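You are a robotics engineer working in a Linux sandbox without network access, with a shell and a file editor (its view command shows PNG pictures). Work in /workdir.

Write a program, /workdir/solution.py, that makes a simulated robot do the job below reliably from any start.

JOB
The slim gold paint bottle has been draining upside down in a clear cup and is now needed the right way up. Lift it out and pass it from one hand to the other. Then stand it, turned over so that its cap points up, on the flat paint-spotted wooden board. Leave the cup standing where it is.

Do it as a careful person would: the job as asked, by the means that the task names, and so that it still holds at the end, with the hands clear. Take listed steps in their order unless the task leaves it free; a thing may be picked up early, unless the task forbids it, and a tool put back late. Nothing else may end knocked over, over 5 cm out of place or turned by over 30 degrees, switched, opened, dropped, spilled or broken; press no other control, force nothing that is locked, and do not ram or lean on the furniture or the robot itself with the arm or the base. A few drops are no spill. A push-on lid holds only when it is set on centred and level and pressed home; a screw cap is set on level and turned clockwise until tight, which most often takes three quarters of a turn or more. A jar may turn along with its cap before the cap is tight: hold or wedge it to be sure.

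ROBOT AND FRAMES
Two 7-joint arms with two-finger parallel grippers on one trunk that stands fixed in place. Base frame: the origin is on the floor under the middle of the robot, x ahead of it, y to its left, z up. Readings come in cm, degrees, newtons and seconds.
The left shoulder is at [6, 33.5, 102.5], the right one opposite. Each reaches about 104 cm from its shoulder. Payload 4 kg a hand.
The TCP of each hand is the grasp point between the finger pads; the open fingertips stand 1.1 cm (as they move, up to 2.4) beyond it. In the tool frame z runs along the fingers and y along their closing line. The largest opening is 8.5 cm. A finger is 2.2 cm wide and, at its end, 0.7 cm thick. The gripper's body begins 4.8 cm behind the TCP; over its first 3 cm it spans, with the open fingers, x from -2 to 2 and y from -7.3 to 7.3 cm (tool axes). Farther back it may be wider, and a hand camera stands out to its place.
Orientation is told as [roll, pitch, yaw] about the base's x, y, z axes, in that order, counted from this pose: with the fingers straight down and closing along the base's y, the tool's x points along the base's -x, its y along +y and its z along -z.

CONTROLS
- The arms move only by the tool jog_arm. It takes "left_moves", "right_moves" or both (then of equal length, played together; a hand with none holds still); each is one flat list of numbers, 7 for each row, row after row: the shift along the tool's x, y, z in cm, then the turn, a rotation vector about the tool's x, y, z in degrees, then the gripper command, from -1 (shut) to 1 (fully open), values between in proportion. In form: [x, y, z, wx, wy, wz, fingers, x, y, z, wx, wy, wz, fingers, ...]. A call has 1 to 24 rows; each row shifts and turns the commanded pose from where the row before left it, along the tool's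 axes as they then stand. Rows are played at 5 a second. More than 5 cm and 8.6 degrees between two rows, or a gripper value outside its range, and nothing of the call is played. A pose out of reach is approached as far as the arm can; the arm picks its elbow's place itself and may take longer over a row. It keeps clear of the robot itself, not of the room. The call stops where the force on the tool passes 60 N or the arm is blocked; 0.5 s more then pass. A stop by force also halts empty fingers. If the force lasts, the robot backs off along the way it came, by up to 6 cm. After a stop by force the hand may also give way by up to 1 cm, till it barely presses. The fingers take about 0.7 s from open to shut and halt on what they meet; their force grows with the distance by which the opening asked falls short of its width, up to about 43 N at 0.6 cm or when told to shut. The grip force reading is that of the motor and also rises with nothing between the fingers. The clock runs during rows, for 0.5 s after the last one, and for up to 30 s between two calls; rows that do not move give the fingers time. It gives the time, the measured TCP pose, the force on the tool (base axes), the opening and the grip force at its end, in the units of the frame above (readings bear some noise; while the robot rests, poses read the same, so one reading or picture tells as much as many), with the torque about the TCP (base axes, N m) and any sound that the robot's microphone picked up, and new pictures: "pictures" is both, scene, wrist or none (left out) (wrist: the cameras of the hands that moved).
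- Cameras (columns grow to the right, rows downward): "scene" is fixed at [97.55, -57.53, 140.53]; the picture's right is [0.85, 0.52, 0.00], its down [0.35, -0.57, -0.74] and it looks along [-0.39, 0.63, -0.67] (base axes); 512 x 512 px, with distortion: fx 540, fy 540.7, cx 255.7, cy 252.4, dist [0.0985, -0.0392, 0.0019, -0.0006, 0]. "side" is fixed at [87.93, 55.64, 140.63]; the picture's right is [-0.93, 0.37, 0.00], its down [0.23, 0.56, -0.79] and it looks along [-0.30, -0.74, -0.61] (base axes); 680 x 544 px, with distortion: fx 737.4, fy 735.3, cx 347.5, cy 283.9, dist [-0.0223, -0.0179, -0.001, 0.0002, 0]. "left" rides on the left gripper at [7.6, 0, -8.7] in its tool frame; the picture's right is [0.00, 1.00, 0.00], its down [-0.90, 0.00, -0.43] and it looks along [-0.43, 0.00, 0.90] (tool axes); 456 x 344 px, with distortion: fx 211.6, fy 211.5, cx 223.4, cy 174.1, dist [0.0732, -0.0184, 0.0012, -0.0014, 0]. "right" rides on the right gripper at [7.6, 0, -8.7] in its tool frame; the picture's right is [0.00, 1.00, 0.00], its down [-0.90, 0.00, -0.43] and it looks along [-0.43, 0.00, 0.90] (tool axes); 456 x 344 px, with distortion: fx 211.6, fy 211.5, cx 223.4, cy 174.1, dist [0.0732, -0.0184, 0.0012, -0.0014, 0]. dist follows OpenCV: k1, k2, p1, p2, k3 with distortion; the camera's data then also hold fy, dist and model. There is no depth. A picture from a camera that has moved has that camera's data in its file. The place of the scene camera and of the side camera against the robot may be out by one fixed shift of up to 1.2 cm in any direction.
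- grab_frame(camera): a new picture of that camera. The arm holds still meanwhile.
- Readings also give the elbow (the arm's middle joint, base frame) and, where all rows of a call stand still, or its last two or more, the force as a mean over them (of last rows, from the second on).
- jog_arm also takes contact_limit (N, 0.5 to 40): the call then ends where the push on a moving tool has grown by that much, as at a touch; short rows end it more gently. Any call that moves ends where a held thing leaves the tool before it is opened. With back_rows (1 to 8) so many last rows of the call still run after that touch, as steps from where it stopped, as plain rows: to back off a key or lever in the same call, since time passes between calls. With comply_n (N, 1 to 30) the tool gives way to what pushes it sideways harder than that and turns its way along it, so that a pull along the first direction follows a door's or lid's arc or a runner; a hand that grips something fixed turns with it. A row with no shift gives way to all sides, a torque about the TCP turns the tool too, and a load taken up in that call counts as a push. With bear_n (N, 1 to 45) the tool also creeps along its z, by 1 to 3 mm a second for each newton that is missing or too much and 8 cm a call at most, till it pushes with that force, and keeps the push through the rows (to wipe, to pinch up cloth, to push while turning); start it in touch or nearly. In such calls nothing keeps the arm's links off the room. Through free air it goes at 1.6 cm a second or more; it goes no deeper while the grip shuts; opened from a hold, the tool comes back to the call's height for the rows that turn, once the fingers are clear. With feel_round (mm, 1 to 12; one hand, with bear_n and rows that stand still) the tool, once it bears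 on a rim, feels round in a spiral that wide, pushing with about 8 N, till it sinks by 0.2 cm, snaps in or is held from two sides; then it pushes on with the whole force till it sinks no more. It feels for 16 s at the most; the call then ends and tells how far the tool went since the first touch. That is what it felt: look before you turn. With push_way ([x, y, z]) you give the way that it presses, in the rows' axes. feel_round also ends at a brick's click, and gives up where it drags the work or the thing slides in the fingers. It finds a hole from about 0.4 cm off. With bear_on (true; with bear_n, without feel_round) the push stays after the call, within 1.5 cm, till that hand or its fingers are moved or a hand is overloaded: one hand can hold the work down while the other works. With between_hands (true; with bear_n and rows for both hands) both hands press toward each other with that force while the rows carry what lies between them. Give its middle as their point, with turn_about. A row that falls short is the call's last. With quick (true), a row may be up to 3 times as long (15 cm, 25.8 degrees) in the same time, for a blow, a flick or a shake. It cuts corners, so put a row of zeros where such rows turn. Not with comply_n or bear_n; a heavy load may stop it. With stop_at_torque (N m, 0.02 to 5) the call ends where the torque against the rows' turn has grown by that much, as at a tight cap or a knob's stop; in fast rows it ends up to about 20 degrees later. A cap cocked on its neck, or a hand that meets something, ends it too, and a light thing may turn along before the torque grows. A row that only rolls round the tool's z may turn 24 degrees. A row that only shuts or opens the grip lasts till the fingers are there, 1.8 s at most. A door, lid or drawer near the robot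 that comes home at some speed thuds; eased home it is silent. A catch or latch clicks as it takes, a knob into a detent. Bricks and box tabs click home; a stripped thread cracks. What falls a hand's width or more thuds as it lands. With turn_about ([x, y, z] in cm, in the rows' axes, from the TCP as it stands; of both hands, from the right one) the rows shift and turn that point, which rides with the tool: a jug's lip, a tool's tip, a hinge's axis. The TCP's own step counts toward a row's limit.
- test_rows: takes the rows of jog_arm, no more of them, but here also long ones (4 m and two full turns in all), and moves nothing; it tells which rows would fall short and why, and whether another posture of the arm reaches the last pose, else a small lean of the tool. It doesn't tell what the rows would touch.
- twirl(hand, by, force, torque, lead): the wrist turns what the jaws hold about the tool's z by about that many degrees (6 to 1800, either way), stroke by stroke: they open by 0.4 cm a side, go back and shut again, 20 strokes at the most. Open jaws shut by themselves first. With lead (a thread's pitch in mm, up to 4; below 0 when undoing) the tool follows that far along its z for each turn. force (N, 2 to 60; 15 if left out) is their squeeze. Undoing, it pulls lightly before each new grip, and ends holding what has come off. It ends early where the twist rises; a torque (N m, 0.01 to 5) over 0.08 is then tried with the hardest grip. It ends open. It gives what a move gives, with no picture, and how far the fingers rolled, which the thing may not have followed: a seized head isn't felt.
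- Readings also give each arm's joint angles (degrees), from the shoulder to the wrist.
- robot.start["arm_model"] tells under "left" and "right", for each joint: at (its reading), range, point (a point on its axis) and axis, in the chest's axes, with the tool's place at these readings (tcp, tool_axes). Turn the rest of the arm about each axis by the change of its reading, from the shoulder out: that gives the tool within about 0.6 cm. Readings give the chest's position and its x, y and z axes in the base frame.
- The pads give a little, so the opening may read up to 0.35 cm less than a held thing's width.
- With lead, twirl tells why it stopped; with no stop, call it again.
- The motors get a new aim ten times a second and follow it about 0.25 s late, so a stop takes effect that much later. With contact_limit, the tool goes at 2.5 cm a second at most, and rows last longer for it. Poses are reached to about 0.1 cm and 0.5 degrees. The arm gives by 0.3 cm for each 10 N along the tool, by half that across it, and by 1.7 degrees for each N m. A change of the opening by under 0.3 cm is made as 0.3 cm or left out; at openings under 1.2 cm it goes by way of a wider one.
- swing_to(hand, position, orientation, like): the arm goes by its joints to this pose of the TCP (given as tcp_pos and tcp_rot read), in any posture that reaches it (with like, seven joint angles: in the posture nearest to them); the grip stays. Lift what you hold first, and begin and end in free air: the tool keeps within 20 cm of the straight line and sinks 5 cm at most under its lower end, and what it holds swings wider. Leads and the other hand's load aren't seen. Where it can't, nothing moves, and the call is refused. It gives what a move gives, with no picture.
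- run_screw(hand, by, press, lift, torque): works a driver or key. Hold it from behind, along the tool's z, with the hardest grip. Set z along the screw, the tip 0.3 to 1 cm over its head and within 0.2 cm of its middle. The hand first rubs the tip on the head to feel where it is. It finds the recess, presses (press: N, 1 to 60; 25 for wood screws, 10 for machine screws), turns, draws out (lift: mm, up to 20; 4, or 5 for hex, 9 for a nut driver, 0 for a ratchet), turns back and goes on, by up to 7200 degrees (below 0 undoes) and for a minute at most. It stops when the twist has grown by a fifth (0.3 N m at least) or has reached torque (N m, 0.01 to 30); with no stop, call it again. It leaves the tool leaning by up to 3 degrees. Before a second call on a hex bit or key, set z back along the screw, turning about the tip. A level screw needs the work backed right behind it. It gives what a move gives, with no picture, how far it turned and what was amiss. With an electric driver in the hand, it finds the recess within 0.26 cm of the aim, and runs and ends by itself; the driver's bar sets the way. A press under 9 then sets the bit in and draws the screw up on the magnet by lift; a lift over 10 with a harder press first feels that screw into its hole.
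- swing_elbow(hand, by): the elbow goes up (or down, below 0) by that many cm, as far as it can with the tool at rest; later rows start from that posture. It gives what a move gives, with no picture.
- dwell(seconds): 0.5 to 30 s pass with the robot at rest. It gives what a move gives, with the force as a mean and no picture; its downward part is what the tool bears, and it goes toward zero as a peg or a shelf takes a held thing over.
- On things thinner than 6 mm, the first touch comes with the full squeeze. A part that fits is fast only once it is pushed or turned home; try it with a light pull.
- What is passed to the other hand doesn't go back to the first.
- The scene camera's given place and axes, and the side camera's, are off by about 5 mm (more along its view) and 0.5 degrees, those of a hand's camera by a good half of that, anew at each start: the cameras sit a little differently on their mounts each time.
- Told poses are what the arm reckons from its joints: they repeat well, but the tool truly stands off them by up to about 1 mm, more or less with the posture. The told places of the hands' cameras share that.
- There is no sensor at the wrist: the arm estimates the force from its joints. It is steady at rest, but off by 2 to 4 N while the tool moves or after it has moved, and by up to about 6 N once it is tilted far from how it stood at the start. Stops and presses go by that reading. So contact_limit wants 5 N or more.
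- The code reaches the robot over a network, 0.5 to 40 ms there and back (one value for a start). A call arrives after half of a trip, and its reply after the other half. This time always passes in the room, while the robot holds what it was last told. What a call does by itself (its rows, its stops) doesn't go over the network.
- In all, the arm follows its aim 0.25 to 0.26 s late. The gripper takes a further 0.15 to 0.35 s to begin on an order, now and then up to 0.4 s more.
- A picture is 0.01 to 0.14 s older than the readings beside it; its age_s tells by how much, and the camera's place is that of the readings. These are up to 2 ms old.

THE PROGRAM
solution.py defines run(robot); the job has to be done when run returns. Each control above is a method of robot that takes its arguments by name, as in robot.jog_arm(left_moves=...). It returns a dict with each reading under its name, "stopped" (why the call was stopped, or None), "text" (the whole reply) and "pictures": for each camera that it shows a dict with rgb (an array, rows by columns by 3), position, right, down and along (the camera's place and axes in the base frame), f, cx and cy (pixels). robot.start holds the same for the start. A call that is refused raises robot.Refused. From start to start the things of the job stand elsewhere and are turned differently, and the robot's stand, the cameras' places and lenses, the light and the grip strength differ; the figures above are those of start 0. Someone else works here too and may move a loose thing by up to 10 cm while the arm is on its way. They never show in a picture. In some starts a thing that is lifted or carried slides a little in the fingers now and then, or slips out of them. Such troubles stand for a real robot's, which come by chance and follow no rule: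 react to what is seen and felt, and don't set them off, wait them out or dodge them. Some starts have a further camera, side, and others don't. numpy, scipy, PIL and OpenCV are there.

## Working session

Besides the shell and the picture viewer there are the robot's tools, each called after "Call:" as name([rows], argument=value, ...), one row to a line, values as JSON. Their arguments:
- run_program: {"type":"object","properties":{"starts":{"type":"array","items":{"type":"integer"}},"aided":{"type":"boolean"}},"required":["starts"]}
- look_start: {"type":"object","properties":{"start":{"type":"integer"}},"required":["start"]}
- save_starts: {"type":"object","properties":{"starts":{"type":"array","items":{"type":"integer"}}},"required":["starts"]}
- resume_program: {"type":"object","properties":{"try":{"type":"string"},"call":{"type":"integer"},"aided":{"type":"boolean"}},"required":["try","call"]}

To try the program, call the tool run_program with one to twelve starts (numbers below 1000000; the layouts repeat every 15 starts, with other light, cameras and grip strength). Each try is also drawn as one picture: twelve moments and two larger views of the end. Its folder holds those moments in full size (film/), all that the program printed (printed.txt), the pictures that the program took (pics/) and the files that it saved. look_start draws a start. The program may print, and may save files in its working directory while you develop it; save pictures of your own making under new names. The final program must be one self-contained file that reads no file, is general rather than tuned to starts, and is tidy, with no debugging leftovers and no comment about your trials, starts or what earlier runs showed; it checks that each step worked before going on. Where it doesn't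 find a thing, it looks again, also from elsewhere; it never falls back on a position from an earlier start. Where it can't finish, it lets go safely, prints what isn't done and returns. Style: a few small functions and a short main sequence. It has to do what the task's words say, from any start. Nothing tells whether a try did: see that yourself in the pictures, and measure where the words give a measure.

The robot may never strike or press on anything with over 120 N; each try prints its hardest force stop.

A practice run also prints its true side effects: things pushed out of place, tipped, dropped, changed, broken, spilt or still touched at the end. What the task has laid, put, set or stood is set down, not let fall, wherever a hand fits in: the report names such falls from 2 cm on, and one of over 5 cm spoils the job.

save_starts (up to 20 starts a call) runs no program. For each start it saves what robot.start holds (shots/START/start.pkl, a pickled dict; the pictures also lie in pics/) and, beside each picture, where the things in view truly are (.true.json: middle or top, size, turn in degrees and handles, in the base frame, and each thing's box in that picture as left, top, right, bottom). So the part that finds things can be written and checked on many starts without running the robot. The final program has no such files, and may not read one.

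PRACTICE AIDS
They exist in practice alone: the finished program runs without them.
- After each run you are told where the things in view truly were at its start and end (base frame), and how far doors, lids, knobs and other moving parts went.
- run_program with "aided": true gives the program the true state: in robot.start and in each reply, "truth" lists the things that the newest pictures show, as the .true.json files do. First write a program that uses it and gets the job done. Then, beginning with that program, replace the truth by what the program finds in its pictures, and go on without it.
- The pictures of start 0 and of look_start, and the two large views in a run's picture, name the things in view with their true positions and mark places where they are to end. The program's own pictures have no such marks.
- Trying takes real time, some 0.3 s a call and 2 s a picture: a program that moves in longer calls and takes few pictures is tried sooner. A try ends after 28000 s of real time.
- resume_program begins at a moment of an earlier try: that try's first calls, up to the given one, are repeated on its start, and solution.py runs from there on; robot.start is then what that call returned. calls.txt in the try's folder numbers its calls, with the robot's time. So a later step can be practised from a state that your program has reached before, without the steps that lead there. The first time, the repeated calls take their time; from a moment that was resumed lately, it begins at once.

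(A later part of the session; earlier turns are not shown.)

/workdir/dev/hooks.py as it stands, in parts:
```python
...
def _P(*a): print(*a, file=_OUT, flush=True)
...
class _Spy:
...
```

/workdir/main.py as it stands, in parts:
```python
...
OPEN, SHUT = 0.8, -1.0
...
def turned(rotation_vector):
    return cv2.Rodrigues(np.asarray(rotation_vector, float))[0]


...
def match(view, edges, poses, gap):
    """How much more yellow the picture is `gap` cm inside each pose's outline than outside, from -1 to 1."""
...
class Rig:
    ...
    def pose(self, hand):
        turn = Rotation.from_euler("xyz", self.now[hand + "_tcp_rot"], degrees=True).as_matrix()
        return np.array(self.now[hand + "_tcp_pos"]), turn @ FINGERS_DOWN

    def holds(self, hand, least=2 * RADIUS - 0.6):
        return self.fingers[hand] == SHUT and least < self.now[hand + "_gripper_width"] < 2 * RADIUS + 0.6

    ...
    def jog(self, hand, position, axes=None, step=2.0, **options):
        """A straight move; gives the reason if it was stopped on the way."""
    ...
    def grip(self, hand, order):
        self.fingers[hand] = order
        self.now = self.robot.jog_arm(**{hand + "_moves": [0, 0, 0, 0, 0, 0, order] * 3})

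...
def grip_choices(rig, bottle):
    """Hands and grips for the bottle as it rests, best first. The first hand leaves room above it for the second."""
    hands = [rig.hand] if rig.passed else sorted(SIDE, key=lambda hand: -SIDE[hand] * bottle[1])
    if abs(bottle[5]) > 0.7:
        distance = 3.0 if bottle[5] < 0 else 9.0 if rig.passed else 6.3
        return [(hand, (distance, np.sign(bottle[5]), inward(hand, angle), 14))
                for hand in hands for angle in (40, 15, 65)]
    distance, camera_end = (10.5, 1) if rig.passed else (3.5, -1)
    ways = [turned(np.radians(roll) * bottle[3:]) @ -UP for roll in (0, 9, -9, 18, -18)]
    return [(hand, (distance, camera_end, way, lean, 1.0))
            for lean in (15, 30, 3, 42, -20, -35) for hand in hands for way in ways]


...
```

View /workdir/runs/010_start113/film.png

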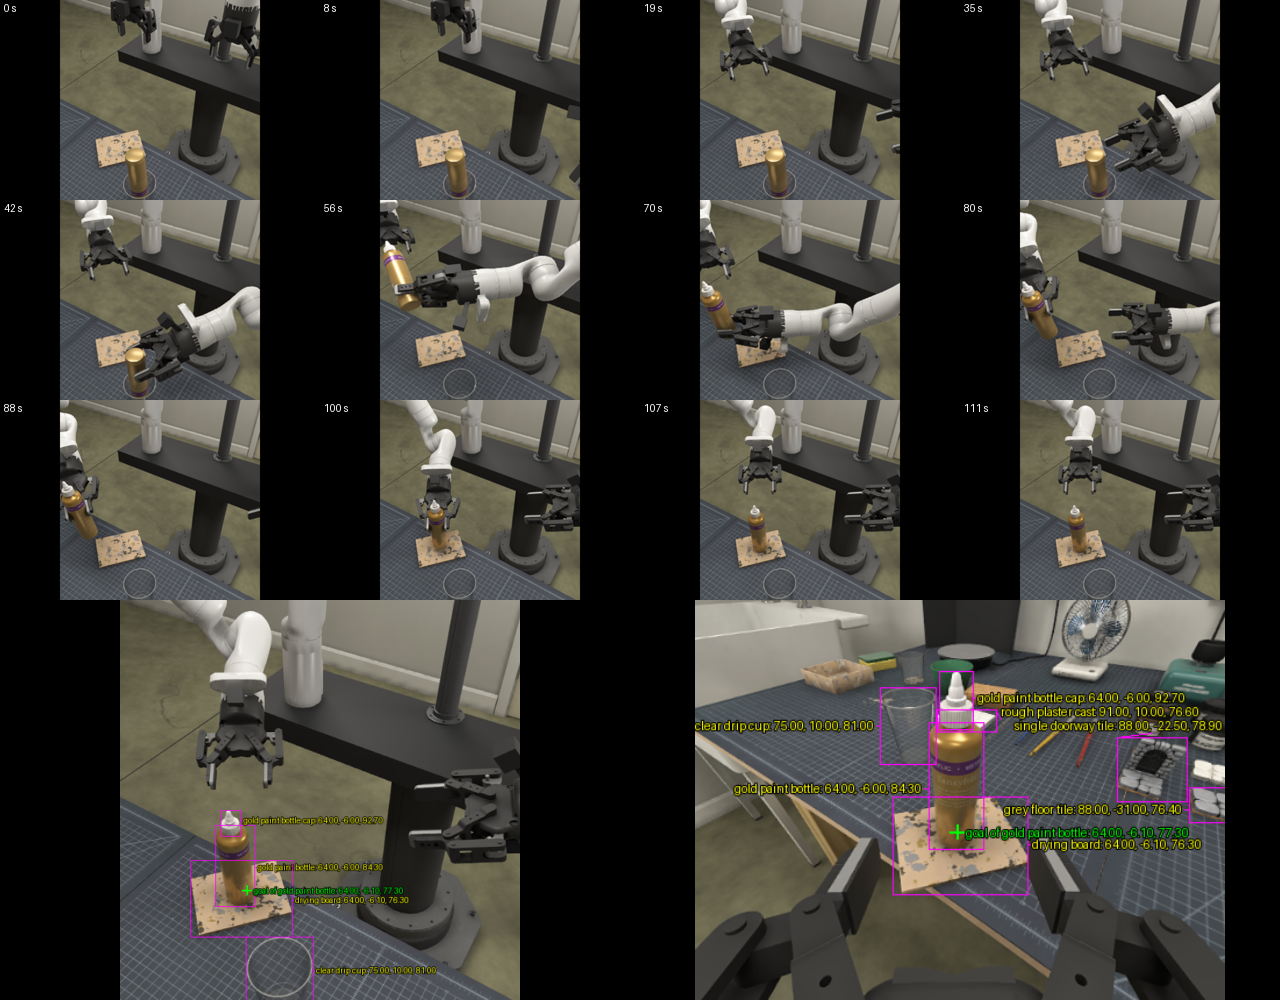

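Call:
run_program(starts=[200,1001,31337,50003,123459,250000,333336,480007,555554,700003,812345,999997])

```text
start 200: the program ran to its end; ended at 112 s after 65 calls; force stops 0; side effects: none; picture: runs/011_start200/film.png
truly, at the start (base frame, cm): gold paint bottle middle [84.2, 8.8, 86.4], turned -54.0 degrees; drying board middle [85.5, -15.2, 76.3], turned -96.0 degrees
truly, at the end (base frame, cm): gold paint bottle middle [85.3, -15.1, 84.3], turned -50.0 degrees; drying board middle [85.5, -15.2, 76.3], turned -96.0 degrees; gold paint bottle cap middle [85.3, -15.1, 92.7], turned -50.0 degrees; clear drip cup middle [85.0, 10.0, 81.0], turned -90.0 degrees; single doorway tile middle [98.0, -22.5, 78.9], turned -90.0 degrees; grey floor tile middle [98.0, -31.0, 76.4], turned -85.0 degrees; primed floor tile middle [106.5, -23.0, 76.4], turned -89.0 degrees; bare floor tile middle [106.5, -31.0, 76.3], turned -93.0 degrees; red basecoat brush middle [106.5, -13.2, 76.4], turned 5.0 degrees; yellow stippling brush middle [105.2, -7.4, 76.4], turned -6.0 degrees; rough plaster cast middle [101.0, 10.0, 76.6], turned -90.0 degrees; blue mop brush middle [107.2, -2.8, 76.4], turned 1.0 degrees; stirring rod middle [106.5, 2.5, 76.3], turned 0.0 degrees; brown paint pot lid middle [116.5, -21.2, 79.9], turned -90.0 degrees; black ink pot lid middle [116.5, -30.0, 79.9], turned -90.0 degrees; earth stone paint bottle cap middle [112.8, -43.6, 87.0], turned -98.0 degrees
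Done: the bottle has changed hands and stands cap up on the board.

start 1001: the program ran to its end; ended at 115 s after 66 calls; force stops 0; side effects: none; picture: runs/011_start1001/film.png
truly, at the start (base frame, cm): gold paint bottle middle [79.2, 8.8, 86.4], turned -54.0 degrees; drying board middle [72.9, -2.7, 76.3], turned 95.0 degrees
truly, at the end (base frame, cm): gold paint bottle middle [73.2, -3.1, 84.3], turned -50.0 degrees; drying board middle [72.9, -2.7, 76.3], turned 95.0 degrees; gold paint bottle cap middle [73.2, -3.1, 92.7], turned -50.0 degrees; clear drip cup middle [80.0, 10.0, 81.0], turned -90.0 degrees; single doorway tile middle [93.0, -22.5, 78.9], turned -90.0 degrees; grey floor tile middle [93.0, -31.0, 76.4], turned -85.0 degrees; rough plaster cast middle [96.0, 10.0, 76.6], turned -90.0 degrees; yellow stippling brush middle [100.2, -7.4, 76.4], turned -6.0 degrees; red basecoat brush middle [101.5, -13.2, 76.4], turned 5.0 degrees; primed floor tile middle [101.5, -23.0, 76.4], turned -89.0 degrees; stirring rod middle [101.5, 2.5, 76.3], turned 0.0 degrees; blue mop brush middle [102.2, -2.8, 76.4], turned 1.0 degrees
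Done: the bottle has changed hands and stands cap up on the board.

start 31337: the program ran to its end; ended at 112 s after 65 calls; force stops 0; side effects: none; picture: runs/011_start31337/film.png
truly, at the start (base frame, cm): gold paint bottle middle [79.2, 8.8, 86.4], turned -54.0 degrees; drying board middle [75.9, -19.0, 76.3], turned 82.0 degrees
truly, at the end (base frame, cm): gold paint bottle middle [76.1, -19.2, 84.3], turned -57.0 degrees; drying board middle [75.9, -19.0, 76.3], turned 82.0 degrees; gold paint bottle cap middle [76.1, -19.2, 92.7], turned -57.0 degrees; clear drip cup middle [80.0, 10.0, 81.0], turned -90.0 degrees; grey floor tile middle [93.0, -31.0, 76.4], turned -85.0 degrees; single doorway tile middle [93.0, -22.5, 78.9], turned -90.0 degrees; primed floor tile middle [101.5, -23.0, 76.4], turned -89.0 degrees; bare floor tile middle [101.5, -31.0, 76.3], turned -93.0 degrees; red basecoat brush middle [101.5, -13.2, 76.4], turned 5.0 degrees; yellow stippling brush middle [100.2, -7.4, 76.4], turned -6.0 degrees; rough plaster cast middle [96.0, 10.0, 76.6], turned -90.0 degrees
Done: the bottle has changed hands and stands cap up on the board.

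start 50003: the program ran to its end; ended at 111 s after 64 calls; force stops 0; side effects: none; picture: runs/011_start50003/film.png
truly, at the start (base frame, cm): gold paint bottle middle [74.2, 8.8, 86.4], turned -54.0 degrees; drying board middle [64.0, -6.1, 76.3], turned 139.0 degrees; clear drip cup middle [75.0, 10.0, 81.0], turned -90.0 degrees; gold paint bottle cap middle [74.9, 9.8, 78.1], turned -54.0 degrees
truly, at the end (base frame, cm): gold paint bottle middle [64.0, -6.1, 84.3], turned -49.0 degrees; drying board middle [64.0, -6.1, 76.3], turned 139.0 degrees; gold paint bottle cap middle [64.0, -6.1, 92.7], turned -49.0 degrees; clear drip cup middle [75.0, 10.0, 81.0], turned -90.0 degrees; single doorway tile middle [88.0, -22.5, 78.9], turned -90.0 degrees; grey floor tile middle [88.0, -31.0, 76.4], turned -85.0 degrees; rough plaster cast middle [91.0, 10.0, 76.6], turned -90.0 degrees
Done: the bottle has changed hands and stands cap up on the board.

start 123459: the program ran to its end; ended at 110 s after 65 calls; force stops 0; side effects: none; picture: runs/011_start123459/film.png
truly, at the start (base frame, cm): gold paint bottle middle [74.2, 3.8, 86.4], turned -54.0 degrees; drying board middle [74.0, -31.3, 76.3], turned -150.0 degrees; clear drip cup middle [75.0, 5.0, 81.0], turned -90.0 degrees; gold paint bottle cap middle [74.9, 4.8, 78.1], turned -54.0 degrees
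truly, at the end (base frame, cm): gold paint bottle middle [73.9, -31.2, 84.3], turned -50.0 degrees; drying board middle [74.0, -31.3, 76.3], turned -150.0 degrees; gold paint bottle cap middle [73.9, -31.2, 92.7], turned -50.0 degrees; grey floor tile middle [88.0, -36.0, 76.4], turned -85.0 degrees; clear drip cup middle [75.0, 5.0, 81.0], turned -90.0 degrees; single doorway tile middle [88.0, -27.5, 78.9], turned -90.0 degrees; bare floor tile middle [96.5, -36.0, 76.3], turned -93.0 degrees; primed floor tile middle [96.5, -28.0, 76.4], turned -89.0 degrees; earth stone paint bottle cap middle [102.8, -48.6, 87.0], turned -98.0 degrees; earth stone paint bottle middle [102.8, -48.6, 81.1], turned -98.0 degrees; red basecoat brush middle [96.5, -18.2, 76.4], turned 5.0 degrees; rough plaster cast middle [91.0, 5.0, 76.6], turned -90.0 degrees; black ink pot lid middle [106.5, -35.0, 79.9], turned -90.0 degrees; yellow stippling brush middle [95.2, -12.4, 76.4], turned -6.0 degrees
Done: the bottle has changed hands and stands cap up on the board.

start 250000: the program ran to its end; ended at 112 s after 65 calls; force stops 0; side effects: none; picture: runs/011_start250000/film.png
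truly, at the start (base frame, cm): gold paint bottle middle [79.2, 13.8, 86.4], turned -54.0 degrees; drying board middle [71.6, -12.6, 76.3], turned -10.0 degrees
truly, at the end (base frame, cm): gold paint bottle middle [71.8, -12.8, 84.3], turned -60.0 degrees; drying board middle [71.6, -12.6, 76.3], turned -10.0 degrees; gold paint bottle cap middle [71.8, -12.8, 92.7], turned -60.0 degrees; clear drip cup middle [80.1, 15.1, 81.0], turned -90.0 degrees; single doorway tile middle [93.0, -17.5, 78.9], turned -90.0 degrees; grey floor tile middle [93.0, -26.0, 76.4], turned -85.0 degrees; primed floor tile middle [101.5, -18.0, 76.4], turned -89.0 degrees; bare floor tile middle [101.5, -26.0, 76.3], turned -93.0 degrees
Done: the bottle has changed hands and stands cap up on the board.

start 333336: the program ran to its end; ended at 115 s after 66 calls; force stops 0; side effects: none; picture: runs/011_start333336/film.png
truly, at the start (base frame, cm): gold paint bottle middle [84.2, 8.8, 86.4], turned -54.0 degrees; drying board middle [75.1, -7.5, 76.3], turned 111.0 degrees
truly, at the end (base frame, cm): gold paint bottle middle [75.0, -7.5, 84.3], turned -50.0 degrees; drying board middle [75.1, -7.5, 76.3], turned 111.0 degrees; gold paint bottle cap middle [75.0, -7.5, 92.7], turned -50.0 degrees; clear drip cup middle [85.0, 10.0, 81.0], turned -90.0 degrees; single doorway tile middle [98.0, -22.5, 78.9], turned -90.0 degrees; grey floor tile middle [98.0, -31.0, 76.4], turned -85.0 degrees
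Done: the bottle has changed hands and stands cap up on the board.

start 480007: the program ran to its end; ended at 110 s after 65 calls; force stops 0; side effects: none; picture: runs/011_start480007/film.png
truly, at the start (base frame, cm): gold paint bottle middle [74.2, 13.8, 86.4], turned -54.0 degrees; drying board middle [71.5, -25.5, 76.3], turned 32.0 degrees
truly, at the end (base frame, cm): gold paint bottle middle [71.5, -25.8, 84.3], turned -51.0 degrees; drying board middle [71.5, -25.5, 76.3], turned 32.0 degrees; gold paint bottle cap middle [71.5, -25.8, 92.7], turned -51.0 degrees; grey floor tile middle [88.0, -26.0, 76.4], turned -85.0 degrees; clear drip cup middle [75.0, 15.0, 81.0], turned -90.0 degrees; single doorway tile middle [88.0, -17.5, 78.9], turned -90.0 degrees; bare floor tile middle [96.5, -26.0, 76.3], turned -93.0 degrees; primed floor tile middle [96.5, -18.0, 76.4], turned -89.0 degrees; earth stone paint bottle cap middle [102.8, -38.6, 87.0], turned -98.0 degrees; earth stone paint bottle middle [102.8, -38.6, 81.1], turned -98.0 degrees
Done: the bottle has changed hands and stands cap up on the board.

start 555554: the program ran to its end; ended at 111 s after 65 calls; force stops 0; side effects: none; picture: runs/011_start555554/film.png
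truly, at the start (base frame, cm): gold paint bottle middle [79.2, 8.8, 86.4], turned -54.0 degrees; drying board middle [78.3, -14.5, 76.3], turned 129.0 degrees
truly, at the end (base frame, cm): gold paint bottle middle [78.2, -14.5, 84.3], turned -51.0 degrees; drying board middle [78.3, -14.5, 76.3], turned 129.0 degrees; gold paint bottle cap middle [78.2, -14.5, 92.7], turned -51.0 degrees; clear drip cup middle [80.0, 10.0, 81.0], turned -90.0 degrees; single doorway tile middle [93.0, -22.5, 78.9], turned -90.0 degrees; grey floor tile middle [93.0, -31.0, 76.4], turned -85.0 degrees; primed floor tile middle [101.5, -23.0, 76.4], turned -89.0 degrees; bare floor tile middle [101.5, -31.0, 76.3], turned -93.0 degrees; red basecoat brush middle [101.5, -13.2, 76.4], turned 5.0 degrees; yellow stippling brush middle [100.2, -7.4, 76.4], turned -6.0 degrees; rough plaster cast middle [96.0, 10.0, 76.6], turned -90.0 degrees; blue mop brush middle [102.2, -2.8, 76.4], turned 1.0 degrees; stirring rod middle [101.5, 2.5, 76.3], turned 0.0 degrees
Done: the bottle has changed hands and stands cap up on the board.

start 700003: the program ran to its end; ended at 112 s after 65 calls; force stops 0; side effects: none; picture: runs/011_start700003/film.png
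truly, at the start (base frame, cm): gold paint bottle middle [79.2, 3.8, 86.4], turned -54.0 degrees; drying board middle [71.5, -33.3, 76.3], turned 10.0 degrees
truly, at the end (base frame, cm): gold paint bottle middle [71.5, -33.3, 84.3], turned -49.0 degrees; drying board middle [71.5, -33.3, 76.3], turned 10.0 degrees; gold paint bottle cap middle [71.5, -33.3, 92.7], turned -49.0 degrees; clear drip cup middle [80.0, 5.0, 81.0], turned -90.0 degrees; grey floor tile middle [93.0, -36.0, 76.4], turned -85.0 degrees; single doorway tile middle [93.0, -27.5, 78.9], turned -90.0 degrees; bare floor tile middle [101.5, -36.0, 76.3], turned -93.0 degrees
Done: the bottle has changed hands and stands cap up on the board.

start 812345: the program ran to its end; ended at 112 s after 65 calls; force stops 0; side effects: none; picture: runs/011_start812345/film.png
truly, at the start (base frame, cm): gold paint bottle middle [84.2, 8.8, 86.4], turned -54.0 degrees; drying board middle [85.5, -15.2, 76.3], turned -96.0 degrees
truly, at the end (base frame, cm): gold paint bottle middle [85.6, -15.5, 84.3], turned -50.0 degrees; drying board middle [85.5, -15.2, 76.3], turned -96.0 degrees; gold paint bottle cap middle [85.6, -15.5, 92.7], turned -50.0 degrees; clear drip cup middle [85.0, 10.0, 81.0], turned -90.0 degrees; single doorway tile middle [98.0, -22.5, 78.9], turned -90.0 degrees; grey floor tile middle [98.0, -31.0, 76.4], turned -85.0 degrees; primed floor tile middle [106.5, -23.0, 76.4], turned -89.0 degrees; bare floor tile middle [106.5, -31.0, 76.3], turned -93.0 degrees; red basecoat brush middle [106.5, -13.2, 76.4], turned 5.0 degrees; yellow stippling brush middle [105.2, -7.4, 76.4], turned -6.0 degrees; rough plaster cast middle [101.0, 10.0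, 76.6], turned -90.0 degrees; blue mop brush middle [107.2, -2.8, 76.4], turned 1.0 degrees; stirring rod middle [106.5, 2.5, 76.3], turned 0.0 degrees; brown paint pot lid middle [116.5, -21.2, 79.9], turned -90.0 degrees; earth stone paint bottle cap middle [112.8, -43.6, 87.0], turned -98.0 degrees; black ink pot lid middle [116.5, -30.0, 79.9], turned -90.0 degrees
Done: the bottle has changed hands and stands cap up on the board.

start 999997: the program ran to its end; ended at 109 s after 65 calls; force stops 0; side effects: none; picture: runs/011_start999997/film.png
truly, at the start (base frame, cm): gold paint bottle middle [74.2, 13.8, 86.4], turned -54.0 degrees; drying board middle [71.5, -25.5, 76.3], turned 32.0 degrees
truly, at the end (base frame, cm): gold paint bottle middle [71.9, -25.9, 84.3], turned -50.0 degrees; drying board middle [71.5, -25.5, 76.3], turned 32.0 degrees; gold paint bottle cap middle [71.9, -25.9, 92.7], turned -50.0 degrees; grey floor tile middle [88.0, -26.0, 76.4], turned -85.0 degrees; clear drip cup middle [75.0, 15.0, 81.0], turned -90.0 degrees; single doorway tile middle [88.0, -17.5, 78.9], turned -90.0 degrees; bare floor tile middle [96.5, -26.0, 76.3], turned -93.0 degrees; primed floor tile middle [96.5, -18.0, 76.4], turned -89.0 degrees; earth stone paint bottle cap middle [102.8, -38.6, 87.0], turned -98.0 degrees; earth stone paint bottle middle [102.8, -38.6, 81.1], turned -98.0 degrees
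Done: the bottle has changed hands and stands cap up on the board.
```

```bash
cd /workdir && cat > dev/scores.py <<'E'
import sys,glob,re,numpy as np
for d in sorted(sum((glob.glob('runs/%s_start*'%r) for r in sys.argv[1:]),[])):
    b=[];o=[]
    for l in open(d+'/out.txt'):
        if l.strip().startswith('fit'):
            sc=max(float(x) for x in l[l.rindex('[')+1:l.rindex(']')].split())
            (b if 'bottle' in l else o).append(sc)
    g=[l.split(' w ')[1].split()[1] for l in open(d+'/out.txt') if ' w 4.' in l][:1]
    print(d[5:].ljust(18),g,' '.join('%.2f'%x for x in b),'|',' '.join('%.2f'%x for x in o))
E
python dev/scores.py 010 011; grep -l -i "sound\|hear" runs/01*/out.txt
```

```text
010_start108       ['37.2'] 0.45 0.50 0.48 0.47 0.46 0.60 0.45 0.41 0.53 | 0.32 0.38 0.35 0.35
010_start113       ['39.9'] 0.43 0.50 0.48 0.46 0.43 0.57 0.41 0.36 0.52 | 0.33 0.36 0.36 0.33
010_start4521      ['27.8'] 0.41 0.51 0.48 0.45 0.46 0.51 0.37 0.33 0.53 | 0.37 0.41 0.35 0.35
010_start77777     ['30.7'] 0.43 0.49 0.47 0.47 0.48 0.48 0.38 0.34 0.55 | 0.36 0.44 0.43 0.42
011_start1001      ['23.6'] 0.40 0.52 0.50 0.46 0.46 0.52 0.38 0.35 0.52 | 0.42 0.45 0.42 0.42
011_start123459    ['30.6'] 0.44 0.49 0.46 0.48 0.48 0.51 0.38 0.34 0.51 | 0.34 0.43 0.39 0.38
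011_start200       ['41.1'] 0.42 0.49 0.47 0.45 0.45 0.55 0.38 0.36 0.52 | 0.37 0.44 0.44 0.43
011_start250000    ['45.1'] 0.42 0.49 0.46 0.47 0.47 0.49 0.38 0.33 0.54 | 0.38 0.45 0.44 0.44
011_start31337     ['34.0'] 0.42 0.49 0.47 0.43 0.43 0.50 0.36 0.34 0.50 | 0.31 0.41 0.41 0.40
011_start333336    ['27.5'] 0.44 0.51 0.49 0.46 0.44 0.50 0.39 0.35 0.53 | 0.37 0.42 0.37 0.37
011_start480007    ['29.5'] 0.42 0.49 0.47 0.43 0.45 0.52 0.38 0.35 0.48 | 0.33 0.42 0.39 0.38
011_start50003     ['28.9'] 0.44 0.51 0.48 0.47 0.45 0.58 0.42 0.37 0.54 | 0.34 0.36 0.36 0.34
011_start555554    ['38.7'] 0.44 0.51 0.47 0.45 0.46 0.55 0.39 0.35 0.51 | 0.37 0.44 0.39 0.38
011_start700003    ['32.8'] 0.42 0.48 0.46 0.48 0.48 0.53 0.39 0.35 0.51 | 0.35 0.45 0.39 0.38
011_start812345    ['28.8'] 0.43 0.49 0.47 0.47 0.47 0.49 0.35 0.32 0.52 | 0.38 0.45 0.45 0.43
011_start999997    ['42.7'] 0.43 0.50 0.47 0.48 0.49 0.52 0.37 0.35 0.50 | 0.33 0.44 0.41 0.40
```

```bash
cd /workdir && cat runs/011_start250000/out.txt; echo; grep -v swing runs/011_start31337/out.txt
```

```text
5 swing l t 4.2 [64.75, 36.09, 104.83] F [-2.7, 0.6, -0.5] w 8.51 0.1 [-19, 20, -30, 95, 39, 39, 90] el 142  
6 swing l t 8.1 [72.84, 40.41, 101.33] F [-2.1, 1.7, 1.3] w 8.51 0.0 [-41, 34, -38, 102, 69, -2, 32] el 138  
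7 swing l t 12.0 [60.83, 33.98, 98.98] F [0.0, -0.4, 2.6] w 8.51 0.1 [-61, 50, -42, 108, 108, -47, -36] el 130  
8 swing r t 16.1 [61.54, -10.71, 98.15] F [-2.9, -2.2, 2.3] w 8.51 0.0 [-10, 29, -39, 100, 23, 23, 79] el 140  
9 swing r t 20.1 [60.84, -5.97, 98.96] F [-1.9, -0.8, 1.4] w 8.51 0.2 [-25, 46, -45, 122, 40, -39, 11] el 132  
   fit bottle_edges [79.38 14.09 87.54  0.1   0.16 -1.28] [0.41 0.42]
14 swing l t 28.2 [69.89, 20.7, 94.63] F [-1.1, 0.6, 3.0] w 8.51 0.0 [-38, 56, -45, 113, 47, -36, 20] el 126  
   fit bottle_edges [79.43 13.97 87.55  0.14  0.17 -1.56] [0.49 0.41]
19 jog_a l t 35.8 [75.25, 16.55, 92.65] F [-1.8, 0.0, 2.4] w 7.64 0.0 [-29, 61, -42, 104, 42, -35, 22] el 123  
   fit bottle_edges [79.46 13.87 87.49  0.17  0.16 -1.71] [0.46 0.38]
24 jog_a l t 42.4 [79.08, 13.5, 91.45] F [-2.9, -0.8, 2.4] w 7.64 0.1 [-24, 66, -42, 96, 43, -33, 21] el 120  
25 jog_a l t 44.3 [79.09, 13.49, 91.47] F [-2.0, -0.7, 2.2] w 4.39 45.1 [-24, 66, -43, 95, 43, -33, 21] el 120  
26 jog_a l t 46.3 [79.06, 13.49, 104.52] F [-2.4, -1.5, 1.4] w 4.39 44.7 [-28, 53, -52, 94, 44, -20, 12] el 128  
27 swing r t 49.5 [60.94, -24.07, 99.04] F [-1.5, -1.5, 1.0] w 8.51 0.1 [-52, 48, -44, 117, 86, -40, -20] el 131  
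28 swing l t 53.1 [78.86, 6.79, 107.42] F [-1.4, -0.2, 2.0] w 4.37 43.5 [-25, 58, -56, 91, 46, -24, -44] el 125  
29 swing l t 56.7 [78.36, 0.91, 106.41] F [-2.0, -0.7, 2.9] w 4.37 43.6 [-20, 66, -59, 89, 47, -29, -100] el 120  
30 swing l t 60.2 [77.51, -4.09, 100.96] F [-1.7, -1.5, 2.8] w 4.28 39.7 [-16, 78, -63, 86, 50, -33, -157] el 112  
31 jog_a l t 61.8 [77.6, -4.09, 92.05] F [-1.3, -1.8, 3.9] w 4.28 39.8 [-16, 91, -64, 83, 58, -34, -154] el 103  
   fit bottle_edges [77.91 -4.47 97.31  0.1  -0.12  0.99] [0.47]
33 jog_a r t 69.8 [72.19, -12.33, 102.01] F [-1.0, -1.9, -0.6] w 7.73 0.0 [-31, 50, -46, 97, 89, -27, -44] el 130  
   fit bottle_edges [77.99 -4.57 97.08  0.09 -0.1   0.93] [0.47]
35 jog_a r t 75.2 [78.21, -4.84, 99.1] F [-3.4, -0.6, 3.1] w 7.73 0.1 [-18, 58, -44, 84, 86, -22, -43] el 125  
36 jog_a r t 77.0 [78.22, -4.87, 99.08] F [-2.0, -1.1, 3.1] w 4.39 43.9 [-18, 58, -44, 84, 85, -22, -42] el 125  
37 jog_a l t 78.5 [77.61, -4.07, 92.01] F [-2.0, -0.9, 3.7] w 7.64 0.2 [-16, 91, -64, 83, 58, -34, -154] el 103  
38 jog_a l t 80.4 [66.03, 9.68, 90.45] F [-2.4, -1.3, 3.3] w 7.64 0.0 [-38, 90, -58, 109, 64, -42, -148] el 103  
39 swing l t 84.0 [65.76, 22.31, 99.46] F [-1.7, -1.9, 3.2] w 7.64 0.0 [-51, 66, -51, 108, 87, -44, -93] el 120  
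40 swing l t 87.4 [60.85, 34.9, 99.04] F [0.0, -2.3, 3.6] w 7.64 0.0 [-62, 50, -43, 108, 110, -46, -38] el 130  
   fit board_edges [ 72.19 -11.94 170.13] [0.38]
44 swing r t 92.5 [72.22, -11.98, 97.62] F [-3.9, -0.8, 1.1] w 4.39 43.7 [-23, 50, -44, 110, 20, -32, 22] el 130  
45 swing l t 97.0 [55.52, 7.99, 98.97] F [-0.5, -0.5, 4.0] w 7.64 0.0 [-28, 43, -44, 132, 39, -46, 15] el 133  
   fit bottle_edges [ 72.55 -11.75  94.86  -0.    -0.     1.  ] [0.49]
   fit board_edges [ 72.1  -12.61 169.46] [0.45]
50 jog_a r t 100.4 [71.82, -12.85, 88.4] F [-4.6, -1.8, -0.2] w 4.39 43.7 [-22, 62, -39, 111, 25, -43, 26] el 123  
   fit bottle_edges [ 72.18 -12.6   85.76  -0.     0.     0.94] [0.38]
   fit board_edges [ 72.08 -12.56 169.7 ] [0.44]
55 jog_a r t 104.3 [71.89, -12.86, 86.37] F [-2.7, -1.7, 1.6] w 4.39 43.6 [-21, 64, -38, 110, 26, -44, 27] el 121 STOP stopped in row 8 (right hand): the force on the tool changed by as much as was asked; the commanded pose now lies on the row's lin 
   fit bottle_edges [ 72.23 -12.63  83.84  -0.    -0.     1.  ] [0.33]
57 jog_a r t 106.8 [71.77, -12.85, 86.38] F [-2.1, -1.8, 0.2] w 7.64 0.1 [-21, 64, -38, 110, 26, -45, 27] el 121  
58 jog_a r t 108.5 [60.84, -20.44, 90.68] F [-2.0, -2.0, 1.7] w 7.64 0.0 [-36, 55, -39, 132, 33, -52, 27] el 127  
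   fit bottle_edges [ 72.11 -12.67  83.93   0.    -0.     1.21] [0.45 0.54]
   fit board_edges [ 72.11 -12.55 169.87] [0.44]

   fit bottle_edges [79.41  8.71 87.55  0.1   0.16 -1.23] [0.42 0.39]
   fit bottle_edges [79.4   8.76 87.56  0.1   0.18 -1.36] [0.49 0.39]
19 jog_a l t 36.0 [75.36, 11.2, 92.81] F [5.3, 1.5, 0.9] w 7.64 0.1 [-22, 60, -43, 103, 31, -35, 29] el 124  
   fit bottle_edges [79.35  8.8  87.47  0.07  0.16 -1.18] [0.47 0.38]
24 jog_a l t 42.5 [79.13, 8.28, 91.43] F [4.0, 1.0, 2.1] w 7.64 0.0 [-17, 64, -42, 94, 30, -30, 28] el 122  
25 jog_a l t 44.2 [79.1, 8.26, 91.42] F [4.2, 0.9, 2.1] w 4.4 34.0 [-17, 64, -42, 94, 30, -30, 28] el 122  
26 jog_a l t 46.1 [79.07, 8.33, 104.52] F [4.9, 1.6, 2.3] w 4.36 32.5 [-20, 51, -49, 92, 28, -16, 21] el 130  
31 jog_a l t 61.9 [77.03, -8.74, 91.98] F [5.3, 1.0, 2.7] w 4.32 30.6 [-9, 87, -58, 81, 52, -40, -155] el 105  
   fit bottle_edges [77.44 -9.25 96.54  0.14 -0.17  0.98] [0.43]
33 jog_a r t 69.9 [71.95, -17.31, 101.11] F [-0.3, -2.9, -1.2] w 7.72 0.1 [-35, 51, -43, 96, 97, -34, -53] el 129  
   fit bottle_edges [77.55 -9.33 96.55  0.13 -0.16  0.98] [0.43]
35 jog_a r t 75.2 [77.78, -9.61, 98.57] F [0.1, -2.7, 0.4] w 7.72 0.0 [-24, 59, -43, 85, 93, -27, -51] el 125  
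36 jog_a r t 76.9 [77.79, -9.6, 98.59] F [-2.8, -0.9, 0.8] w 4.4 32.3 [-24, 59, -43, 85, 94, -28, -52] el 124  
37 jog_a l t 78.7 [77.05, -8.74, 92.01] F [4.5, 1.0, 3.4] w 7.72 0.1 [-9, 87, -58, 81, 52, -40, -155] el 105  
38 jog_a l t 80.6 [65.51, 5.1, 90.5] F [3.5, 0.4, 2.6] w 7.72 0.0 [-28, 85, -51, 110, 56, -53, -147] el 107  
   fit board_edges [ 75.92 -18.97  80.59] [0.31]
   fit bottle_edges [ 76.13 -18.74  95.91   0.01   0.     1.  ] [0.5]
   fit board_edges [ 76.1  -19.05  81.24] [0.41]
50 jog_a r t 100.6 [75.91, -19.24, 87.3] F [-1.1, -1.0, -0.7] w 4.4 32.2 [-27, 64, -37, 103, 41, -37, 14] el 121  
   fit bottle_edges [ 76.15 -19.08  85.47  -0.01  -0.     0.94] [0.36]
   fit board_edges [ 75.98 -19.01  80.33] [0.41]
55 jog_a r t 103.8 [75.94, -19.19, 85.98] F [0.3, -1.4, 1.2] w 4.4 32.3 [-27, 66, -36, 102, 41, -38, 15] el 120 STOP stopped in row 6 (right hand): the force on the tool changed by as much as was asked; the commanded pose now lies on the row's lin 
   fit bottle_edges [ 76.16 -19.04  84.22  -0.01  -0.     0.94] [0.34]
57 jog_a r t 106.3 [75.93, -19.19, 85.99] F [0.2, -1.3, 0.6] w 7.68 0.0 [-27, 66, -36, 102, 41, -38, 15] el 120  
58 jog_a r t 108.0 [64.84, -26.88, 90.18] F [0.6, -1.8, 0.2] w 7.68 0.0 [-43, 56, -37, 122, 49, -44, 15] el 126  
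   fit bottle_edges [ 76.39 -19.32  83.86  -0.02  -0.02   1.1 ] [0.44 0.5 ]
   fit board_edges [ 75.97 -19.04  80.26] [0.4]
```

```bash
cd /workdir && cat > dev/holds.py <<'E'
import sys,glob,re,numpy as np
for d in sorted(sum((glob.glob('runs/%s_start*'%r) for r in sys.argv[1:]),[])):
    L=open(d+'/out.txt').read().split('\n'); w={'l':[],'r':[]}; last={}; offs=[]; cur=None
    for l in L:
        m=re.match(r'\d+ \w+ (\w) t \S+ \[(.*?)\].* w (\S+) (\S+)',l)
        if m:
            h=m[1]; last[h]=np.array([float(x) for x in m[2].split(',')])
            if 3.8<float(m[3])<5: w[h].append(m[3]); cur=h
            elif cur==h: cur=None
        elif 'fit bottle' in l and cur:
            p=np.array([float(x) for x in l[l.index('[')+1:l.index(']')].split()]); a=p[3:]/np.linalg.norm(p[3:])
            offs.append('%s%.1f/%.0f'%(cur,7+(last[cur]-p[:3])@a,np.degrees(np.arccos(a[2]))))
    print(d[5:].ljust(16),' '.join(w['l']),'|',' '.join(w['r']),'|',' '.join(offs))
E
python dev/holds.py 009 010 011
```

```text
009_start100     4.39 4.39 4.36 4.32 4.32 | 4.39 4.36 4.36 4.36 4.36 | l2.5/10 l2.5/9 r9.8/1 r9.9/1
009_start101     4.43 4.43 4.43 4.41 4.41 | 4.41 4.41 4.41 4.41 4.41 | l2.6/7 l2.9/7 r8.9/1 r8.8/0
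009_start102     4.4 4.4 4.35 4.35 4.35 | 4.4 4.4 4.35 4.35 4.35 | l3.4/8 l3.5/7 r9.4/0 r9.3/1
009_start103     4.4 4.4 4.35 4.32 4.32 | 4.4 4.4 4.4 4.4 4.4 | l2.5/8 l2.8/7 r8.4/0 r8.5/0
009_start104     4.45 4.45 4.45 4.45 4.45 | 4.39 4.39 4.39 4.39 4.39 | l3.2/7 l3.1/7 r9.3/1 r9.4/0
009_start105     4.39 4.37 4.37 4.37 4.37 | 4.39 4.39 4.37 4.37 4.37 | l2.8/8 l2.8/9 r9.2/1 r9.4/1
009_start106     4.4 4.4 4.4 4.4 4.4 | 4.4 4.4 4.4 4.4 4.4 | l2.8/4 l2.8/5 r9.5/1 r9.5/0
009_start107     4.41 4.41 4.35 4.35 4.35 | 4.41 4.41 4.41 4.41 4.41 | l2.1/8 l2.1/8 r9.2/0 r9.1/1
009_start108     4.4 4.4 4.4 4.4 4.4 | 4.36 4.36 4.36 | l2.3/7 l2.4/7
009_start109     4.39 4.39 4.39 4.39 4.39 | 4.39 4.39 4.39 4.39 4.39 | l2.9/8 l2.8/7 r9.2/0 r9.1/0
009_start110     4.39 4.39 4.39 4.39 4.39 | 4.39 4.39 4.39 4.39 4.39 | l2.6/9 l2.9/8 r8.8/1 r8.9/1
009_start111     4.4 4.4 4.4 4.4 4.4 | 4.4 4.4 4.35 4.35 4.35 | l2.1/5 l2.2/4 r9.3/0 r9.3/1
010_start108     4.4 4.4 4.4 4.4 4.4 4.4 | 4.4 4.36 4.36 4.36 | l2.5/9 l2.5/9 r9.6/0 r9.6/0 r9.5/0
010_start113     4.41 4.41 4.41 4.41 4.41 4.41 | 4.41 4.38 4.38 4.38 | l3.0/10 l3.0/10 r8.8/0 r8.9/0 r8.9/0
010_start4521    4.42 4.42 4.42 4.42 4.42 4.35 | 4.42 4.42 4.42 4.35 4.35 | l2.9/9 l3.1/8 r8.9/0 r8.9/1 r8.8/1
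010_start77777   4.45 4.45 4.45 4.45 4.45 4.45 | 4.4 4.4 4.4 4.4 | l2.2/8 l2.2/8 r9.5/1 r9.5/1 r9.4/1
011_start1001    4.4 4.4 4.4 4.4 4.4 4.4 | 4.4 4.4 4.4 4.4 4.4 | l2.7/8 l2.8/8 r8.8/0 r8.7/0 r8.7/0
011_start123459  4.39 4.39 4.39 4.39 4.39 4.39 | 4.39 4.39 4.39 4.39 | l2.6/9 l2.7/9 r8.9/1 r8.9/1 r8.7/0
011_start200     4.41 4.41 4.41 4.41 4.41 4.41 | 4.37 4.37 4.37 4.37 | l2.8/12 l3.1/10 r9.0/0 r9.1/1 r9.1/1
011_start250000  4.39 4.39 4.37 4.37 4.28 4.28 | 4.39 4.39 4.39 4.39 | l1.7/9 l1.9/8 r9.8/0 r9.6/0 r9.5/0
011_start31337   4.4 4.36 4.36 4.36 4.32 4.32 | 4.4 4.4 4.4 4.4 | l2.4/13 l2.4/12 r8.7/1 r8.8/1 r8.8/1
011_start333336  4.39 4.39 4.39 4.39 4.39 4.39 | 4.39 4.39 4.39 4.39 4.39 | l2.3/10 l2.4/10 r9.1/1 r9.2/1 r9.1/1
011_start480007  4.39 4.39 4.39 4.39 4.39 4.39 | 4.39 4.39 4.39 4.39 | l2.8/9 l2.9/8 r8.5/0 r8.4/0 r8.3/0
011_start50003   4.41 4.41 4.41 4.41 4.41 4.41 | 4.37 4.37 4.37 4.37 | l2.8/9 l3.1/9 r8.6/0 r8.8/1 r8.7/0
011_start555554  4.4 4.4 4.4 4.4 4.4 4.4 | 4.4 4.4 4.4 4.4 | l3.3/10 l3.3/9 r8.9/0 r9.0/1 r8.9/1
011_start700003  4.41 4.41 4.41 4.41 4.41 4.41 | 4.41 4.41 4.41 4.41 | l2.4/7 l2.3/7 r9.3/0 r9.2/0 r9.1/1
011_start812345  4.41 4.41 4.41 4.41 4.41 4.41 | 4.41 4.37 4.37 4.37 | l2.5/8 l2.8/8 r9.4/0 r9.1/0 r9.1/0
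011_start999997  4.4 4.4 4.4 4.4 4.4 4.4 | 4.4 4.4 4.4 4.4 | l1.8/7 l2.0/7 r9.1/0 r9.1/0 r8.9/1
```

```bash
cd /workdir && sed -i 's/distance = 3.0 if bottle\[5\] < 0 else 9.0 if rig.passed else 6.3/distance = 3.8 if bottle[5] < 0 else 9.0 if rig.passed else 6.3/' main.py && cat > dev/faults.py <<'E'


# ---- development fault injection: the kind of fault follows from the TCP's start place ----
import os, json
_P('cwd', os.getcwd())
_plan = json.load(open('/workdir/dev/plan.json')) if os.path.exists('/workdir/dev/plan.json') else {}
E
echo '{}' > dev/plan.json; cat main.py dev/hooks.py dev/faults.py > solution.py; cat runs/011_start200/calls.txt | head -20; ls runs/011_start200
```

```text
1 0.1 s grab_frame
2 0.1 s grab_frame
3 0.2 s grab_frame
4 0.2 s grab_frame
5 4.0 s swing_to
6 7.6 s swing_to
7 11.3 s swing_to
8 15.8 s swing_to
9 20.1 s swing_to
10 20.2 s grab_frame
11 20.2 s grab_frame
12 20.2 s grab_frame
13 20.3 s grab_frame
14 28.4 s swing_to
15 28.4 s grab_frame
16 28.5 s grab_frame
17 28.5 s grab_frame
18 28.6 s grab_frame
19 35.7 s jog_arm
20 35.8 s grab_frame
calls.txt
film
film.png
out.txt
pics
printed.txt
solution.py
```

Call:
run_program(starts=[3], aided=true)

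```text
start 3: the program ran to its end; ended at 109 s after 64 calls; force stops 0; side effects: none; picture: runs/012_start3/film.png
truly, at the start (base frame, cm): gold paint bottle middle [74.2, 3.8, 86.4], turned -54.0 degrees; drying board middle [65.3, -18.9, 76.3], turned 167.0 degrees; clear drip cup middle [75.0, 5.0, 81.0], turned -90.0 degrees; gold paint bottle cap middle [74.9, 4.8, 78.1], turned -54.0 degrees
truly, at the end (base frame, cm): gold paint bottle middle [65.5, -18.9, 84.3], turned -49.0 degrees; drying board middle [65.3, -18.9, 76.3], turned 167.0 degrees; gold paint bottle cap middle [65.5, -18.9, 92.7], turned -49.0 degrees; clear drip cup middle [75.0, 5.0, 81.0], turned -90.0 degrees; single doorway tile middle [88.0, -27.5, 78.9], turned -90.0 degrees; grey floor tile middle [88.0, -36.0, 76.4], turned -85.0 degrees; rough plaster cast middle [91.0, 5.0, 76.6], turned -90.0 degrees; primed floor tile middle [96.5, -28.0, 76.4], turned -89.0 degrees
Done: the bottle has changed hands and stands cap up on the board.
```

```bash
cd /workdir && head -30 runs/012_start3/out.txt | cut -c1-220
```

```text
cwd /workdir/runs/012_start3
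   truth left [('ottle', [74.2, 3.8, 86.4], 172), ('board', [65.3, -18.9, 76.3], 0), ('p cup', [75.0, 5.0, 81.0], 0), ('e cap', [74.9, 4.8, 78.1], 172)]
   truth right [('ottle', [74.2, 3.8, 86.4], 172), ('board', [65.3, -18.9, 76.3], 0), ('p cup', [75.0, 5.0, 81.0], 0), ('e cap', [74.9, 4.8, 78.1], 172)]
5 swing l t 4.9 [66.12, 26.64, 96.65] F [-0.5, 0.4, -1.2] w 8.53 0.0 [-24, 30, -39, 104, 48, 18, 62] el 139  
6 swing l t 9.5 [57.84, 23.47, 99.0] F [-2.6, 1.5, 2.5] w 8.53 0.0 [-54, 46, -45, 123, 83, -40, -14] el 132  
7 swing r t 13.8 [61.74, -23.74, 96.05] F [-0.6, 1.4, -0.6] w 8.53 0.1 [-39, 35, -58, 109, 47, 20, 71] el 137  
8 swing r t 18.1 [57.82, -16.49, 99.01] F [2.4, 3.3, -1.6] w 8.53 0.1 [-43, 45, -46, 127, 63, -40, -1] el 133  
   truth left [('ottle', [74.2, 3.8, 86.4], 172), ('board', [65.3, -18.9, 76.3], 0), ('p cup', [75.0, 5.0, 81.0], 0), ('e cap', [74.9, 4.8, 78.1], 172)]
   truth right [('ottle', [74.2, 3.8, 86.4], 172), ('board', [65.3, -18.9, 76.3], 0), ('p cup', [75.0, 5.0, 81.0], 0), ('e cap', [74.9, 4.8, 78.1], 172)]
   fit bottle_edges [74.11  3.93 87.5   0.1   0.15 -1.32] [0.45 0.39]
13 swing l t 26.1 [64.74, 10.71, 93.69] F [-3.4, 2.5, -0.6] w 8.53 0.0 [-25, 56, -45, 124, 22, -49, 38] el 126  
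   truth left [('ottle', [74.2, 3.8, 86.4], 172), ('board', [65.3, -18.9, 76.3], 0), ('p cup', [75.0, 5.0, 81.0], 0), ('e cap', [74.9, 4.8, 78.1], 172)]
   truth right [('ottle', [74.2, 3.8, 86.4], 172), ('board', [65.3, -18.9, 76.3], 0), ('p cup', [75.0, 5.0, 81.0], 0), ('e cap', [74.9, 4.8, 78.1], 172)]
   fit bottle_edges [74.12  3.8  87.49  0.08  0.1  -0.98] [0.5  0.39]
18 jog_a l t 33.4 [70.02, 6.45, 91.89] F [-2.7, 0.7, 2.4] w 7.64 0.1 [-17, 61, -43, 112, 20, -46, 38] el 123  
   truth left [('ottle', [74.2, 3.8, 86.4], 172), ('board', [65.3, -18.9, 76.3], 0), ('p cup', [75.0, 5.0, 81.0], 0), ('e cap', [74.9, 4.8, 78.1], 172)]
   truth right [('ottle', [74.2, 3.8, 86.4], 172), ('board', [65.3, -18.9, 76.3], 0), ('p cup', [75.0, 5.0, 81.0], 0), ('e cap', [74.9, 4.8, 78.1], 172)]
   fit bottle_edges [74.13  3.72 87.47  0.1   0.11 -1.06] [0.49 0.38]
23 jog_a l t 40.0 [73.77, 3.38, 90.63] F [-1.5, 0.8, -0.2] w 7.64 0.1 [-13, 65, -44, 104, 19, -43, 40] el 121  
24 jog_a l t 42.2 [73.78, 3.34, 90.71] F [-0.7, 0.4, 0.0] w 4.41 34.6 [-13, 65, -44, 104, 19, -43, 40] el 120  
25 jog_a l t 44.1 [73.9, 3.39, 103.53] F [-3.0, -0.6, 0.1] w 4.41 35.5 [-15, 49, -48, 102, 13, -30, 34] el 130  
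26 swing r t 47.2 [55.52, -34.14, 98.95] F [0.2, 3.7, -0.2] w 8.53 0.1 [-67, 47, -43, 117, 108, -48, -31] el 131  
27 swing l t 51.2 [74.37, -2.51, 107.47] F [-1.5, 0.1, -0.7] w 4.41 35.2 [-10, 52, -47, 98, 19, -36, -29] el 129  
28 swing l t 55.0 [73.83, -8.38, 106.85] F [-3.5, 0.8, -0.2] w 4.41 35.7 [-5, 59, -48, 94, 26, -43, -93] el 125  
29 swing l t 58.9 [72.11, -14.09, 100.95] F [-2.8, -0.1, -0.3] w 4.41 35.7 [0, 70, -49, 90, 32, -49, -155] el 117  
30 jog_a l t 60.5 [72.15, -14.09, 92.01] F [-3.6, 1.6, -1.0] w 4.41 35.4 [1, 80, -46, 86, 39, -53, -154] el 110  
   truth right [('ottle', [72.6, -14.6, 96.3], 8), ('board', [65.3, -18.9, 76.3], 0), ('e cap', [73.2, -15.5, 104.6], 8), ('p cup', [75.0, 5.0, 81.0], 0)]
   fit bottle_edges [ 72.37 -14.35  95.91   0.08  -0.1    0.93] [0.46]
32 jog_a r t 68.3 [66.63, -22.12, 100.85] F [-1.0, 4.0, -2.4] w 7.73 0.1 [-45, 48, -45, 105, 97, -36, -44] el 131  
   truth right [('ottle', [72.6, -14.6, 96.3], 8), ('board', [65.3, -18.9, 76.3], 0), ('e cap', [73.3, -15.5, 104.7], 8), ('p cup', [75.0, 5.0, 81.0], 0)]
```

```bash
cd /workdir && cat > dev/faults.py <<'E'


# ---- development fault injection ----
import os, json
_plan = json.load(open('/workdir/dev/plan.json')).get(os.getcwd().split('start')[-1], [])
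_P('PLAN', _plan)
_count = {'left': -1, 'right': -1}
_get = _Spy.__getattr__
def _drop(s, h):
    _P('### DROP', h)
    s._r.jog_arm(**{h + '_moves': [0, 0, 0, 0, 0, 0, 0.35] * 2}); s.n += 2
    return s._r.jog_arm(**{h + '_moves': [0, 0, 0, 0, 0, 0, -1] * 4})
def _faulty(s, name):
    g = _get(s, name)
    if name not in ('jog_arm', 'swing_to'): return g
    def f(**kw):
        h = kw.get('hand') or ('left' if 'left_moves' in kw else 'right')
        due = [p for p in _plan if p[0] == 'drop' and p[1] == h and p[2] == _count[h] + 1]
        if due and len(due[0]) > 3 and name == 'jog_arm': kw[h + '_moves'] = kw[h + '_moves'][:7 * due[0][3]]
        n = g(**kw)
        if 3.8 < n[h + '_gripper_width'] < 5:
            _count[h] += 1
            if due: _plan.remove(due[0]); n = _drop(s, h)
        return n
    return f
_Spy.__getattr__ = _faulty
_choices, _grip_pose, _note = grip_choices, grip_pose, note_hold
def grip_choices(rig, bottle):
    out = _choices(rig, bottle)
    for p in _plan:
        if p[0] == 'right_first': _plan.remove(p); out = [c for c in out if c[0] == 'right']
    return out
def note_hold(rig, hand, bottle):
    for p in _plan:
        if p[0] == 'slide' and p[1] == hand and rig.holds(hand):
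            _plan.remove(p); _P('### SLIDE', p)
            pos, ax = rig.pose(hand); rig.grip(hand, OPEN)
            R = turned(np.radians(p[3]) * ax[:, 1])
            rig.jog(hand, pos + p[2] * bottle[3:], R @ ax); rig.grip(hand, SHUT)
            _note(rig, hand, bottle); rig.held = np.r_[(bottle[:3] - pos) @ ax, bottle[3:] @ ax]
            return
    _note(rig, hand, bottle)
E
cat > dev/plan.json <<'E'
{"15": [["drop","left",1,2]],
 "16": [["drop","left",1]],
 "17": [["drop","left",2]],
 "18": [["drop","left",3]],
 "19": [["drop","left",5]],
 "20": [["drop","right",1]],
 "21": [["drop","right",2]],
 "22": [["right_first"]],
 "23": [["slide","left",-2.5,15]],
 "24": [["slide","right",2.5,-15]]}
E
cat main.py dev/hooks.py dev/faults.py > solution.py
cat > dev/o.sh <<'E'
#!/bin/bash
# compact log
grep -v "truth" $1/out.txt | sed -e 's/ F \[[^]]*\]//' -e 's/_edges//' -e 's/ el [0-9]*//' | cut -c1-${2:-150}
E
chmod +x dev/o.sh
```

```text
(no output)
```

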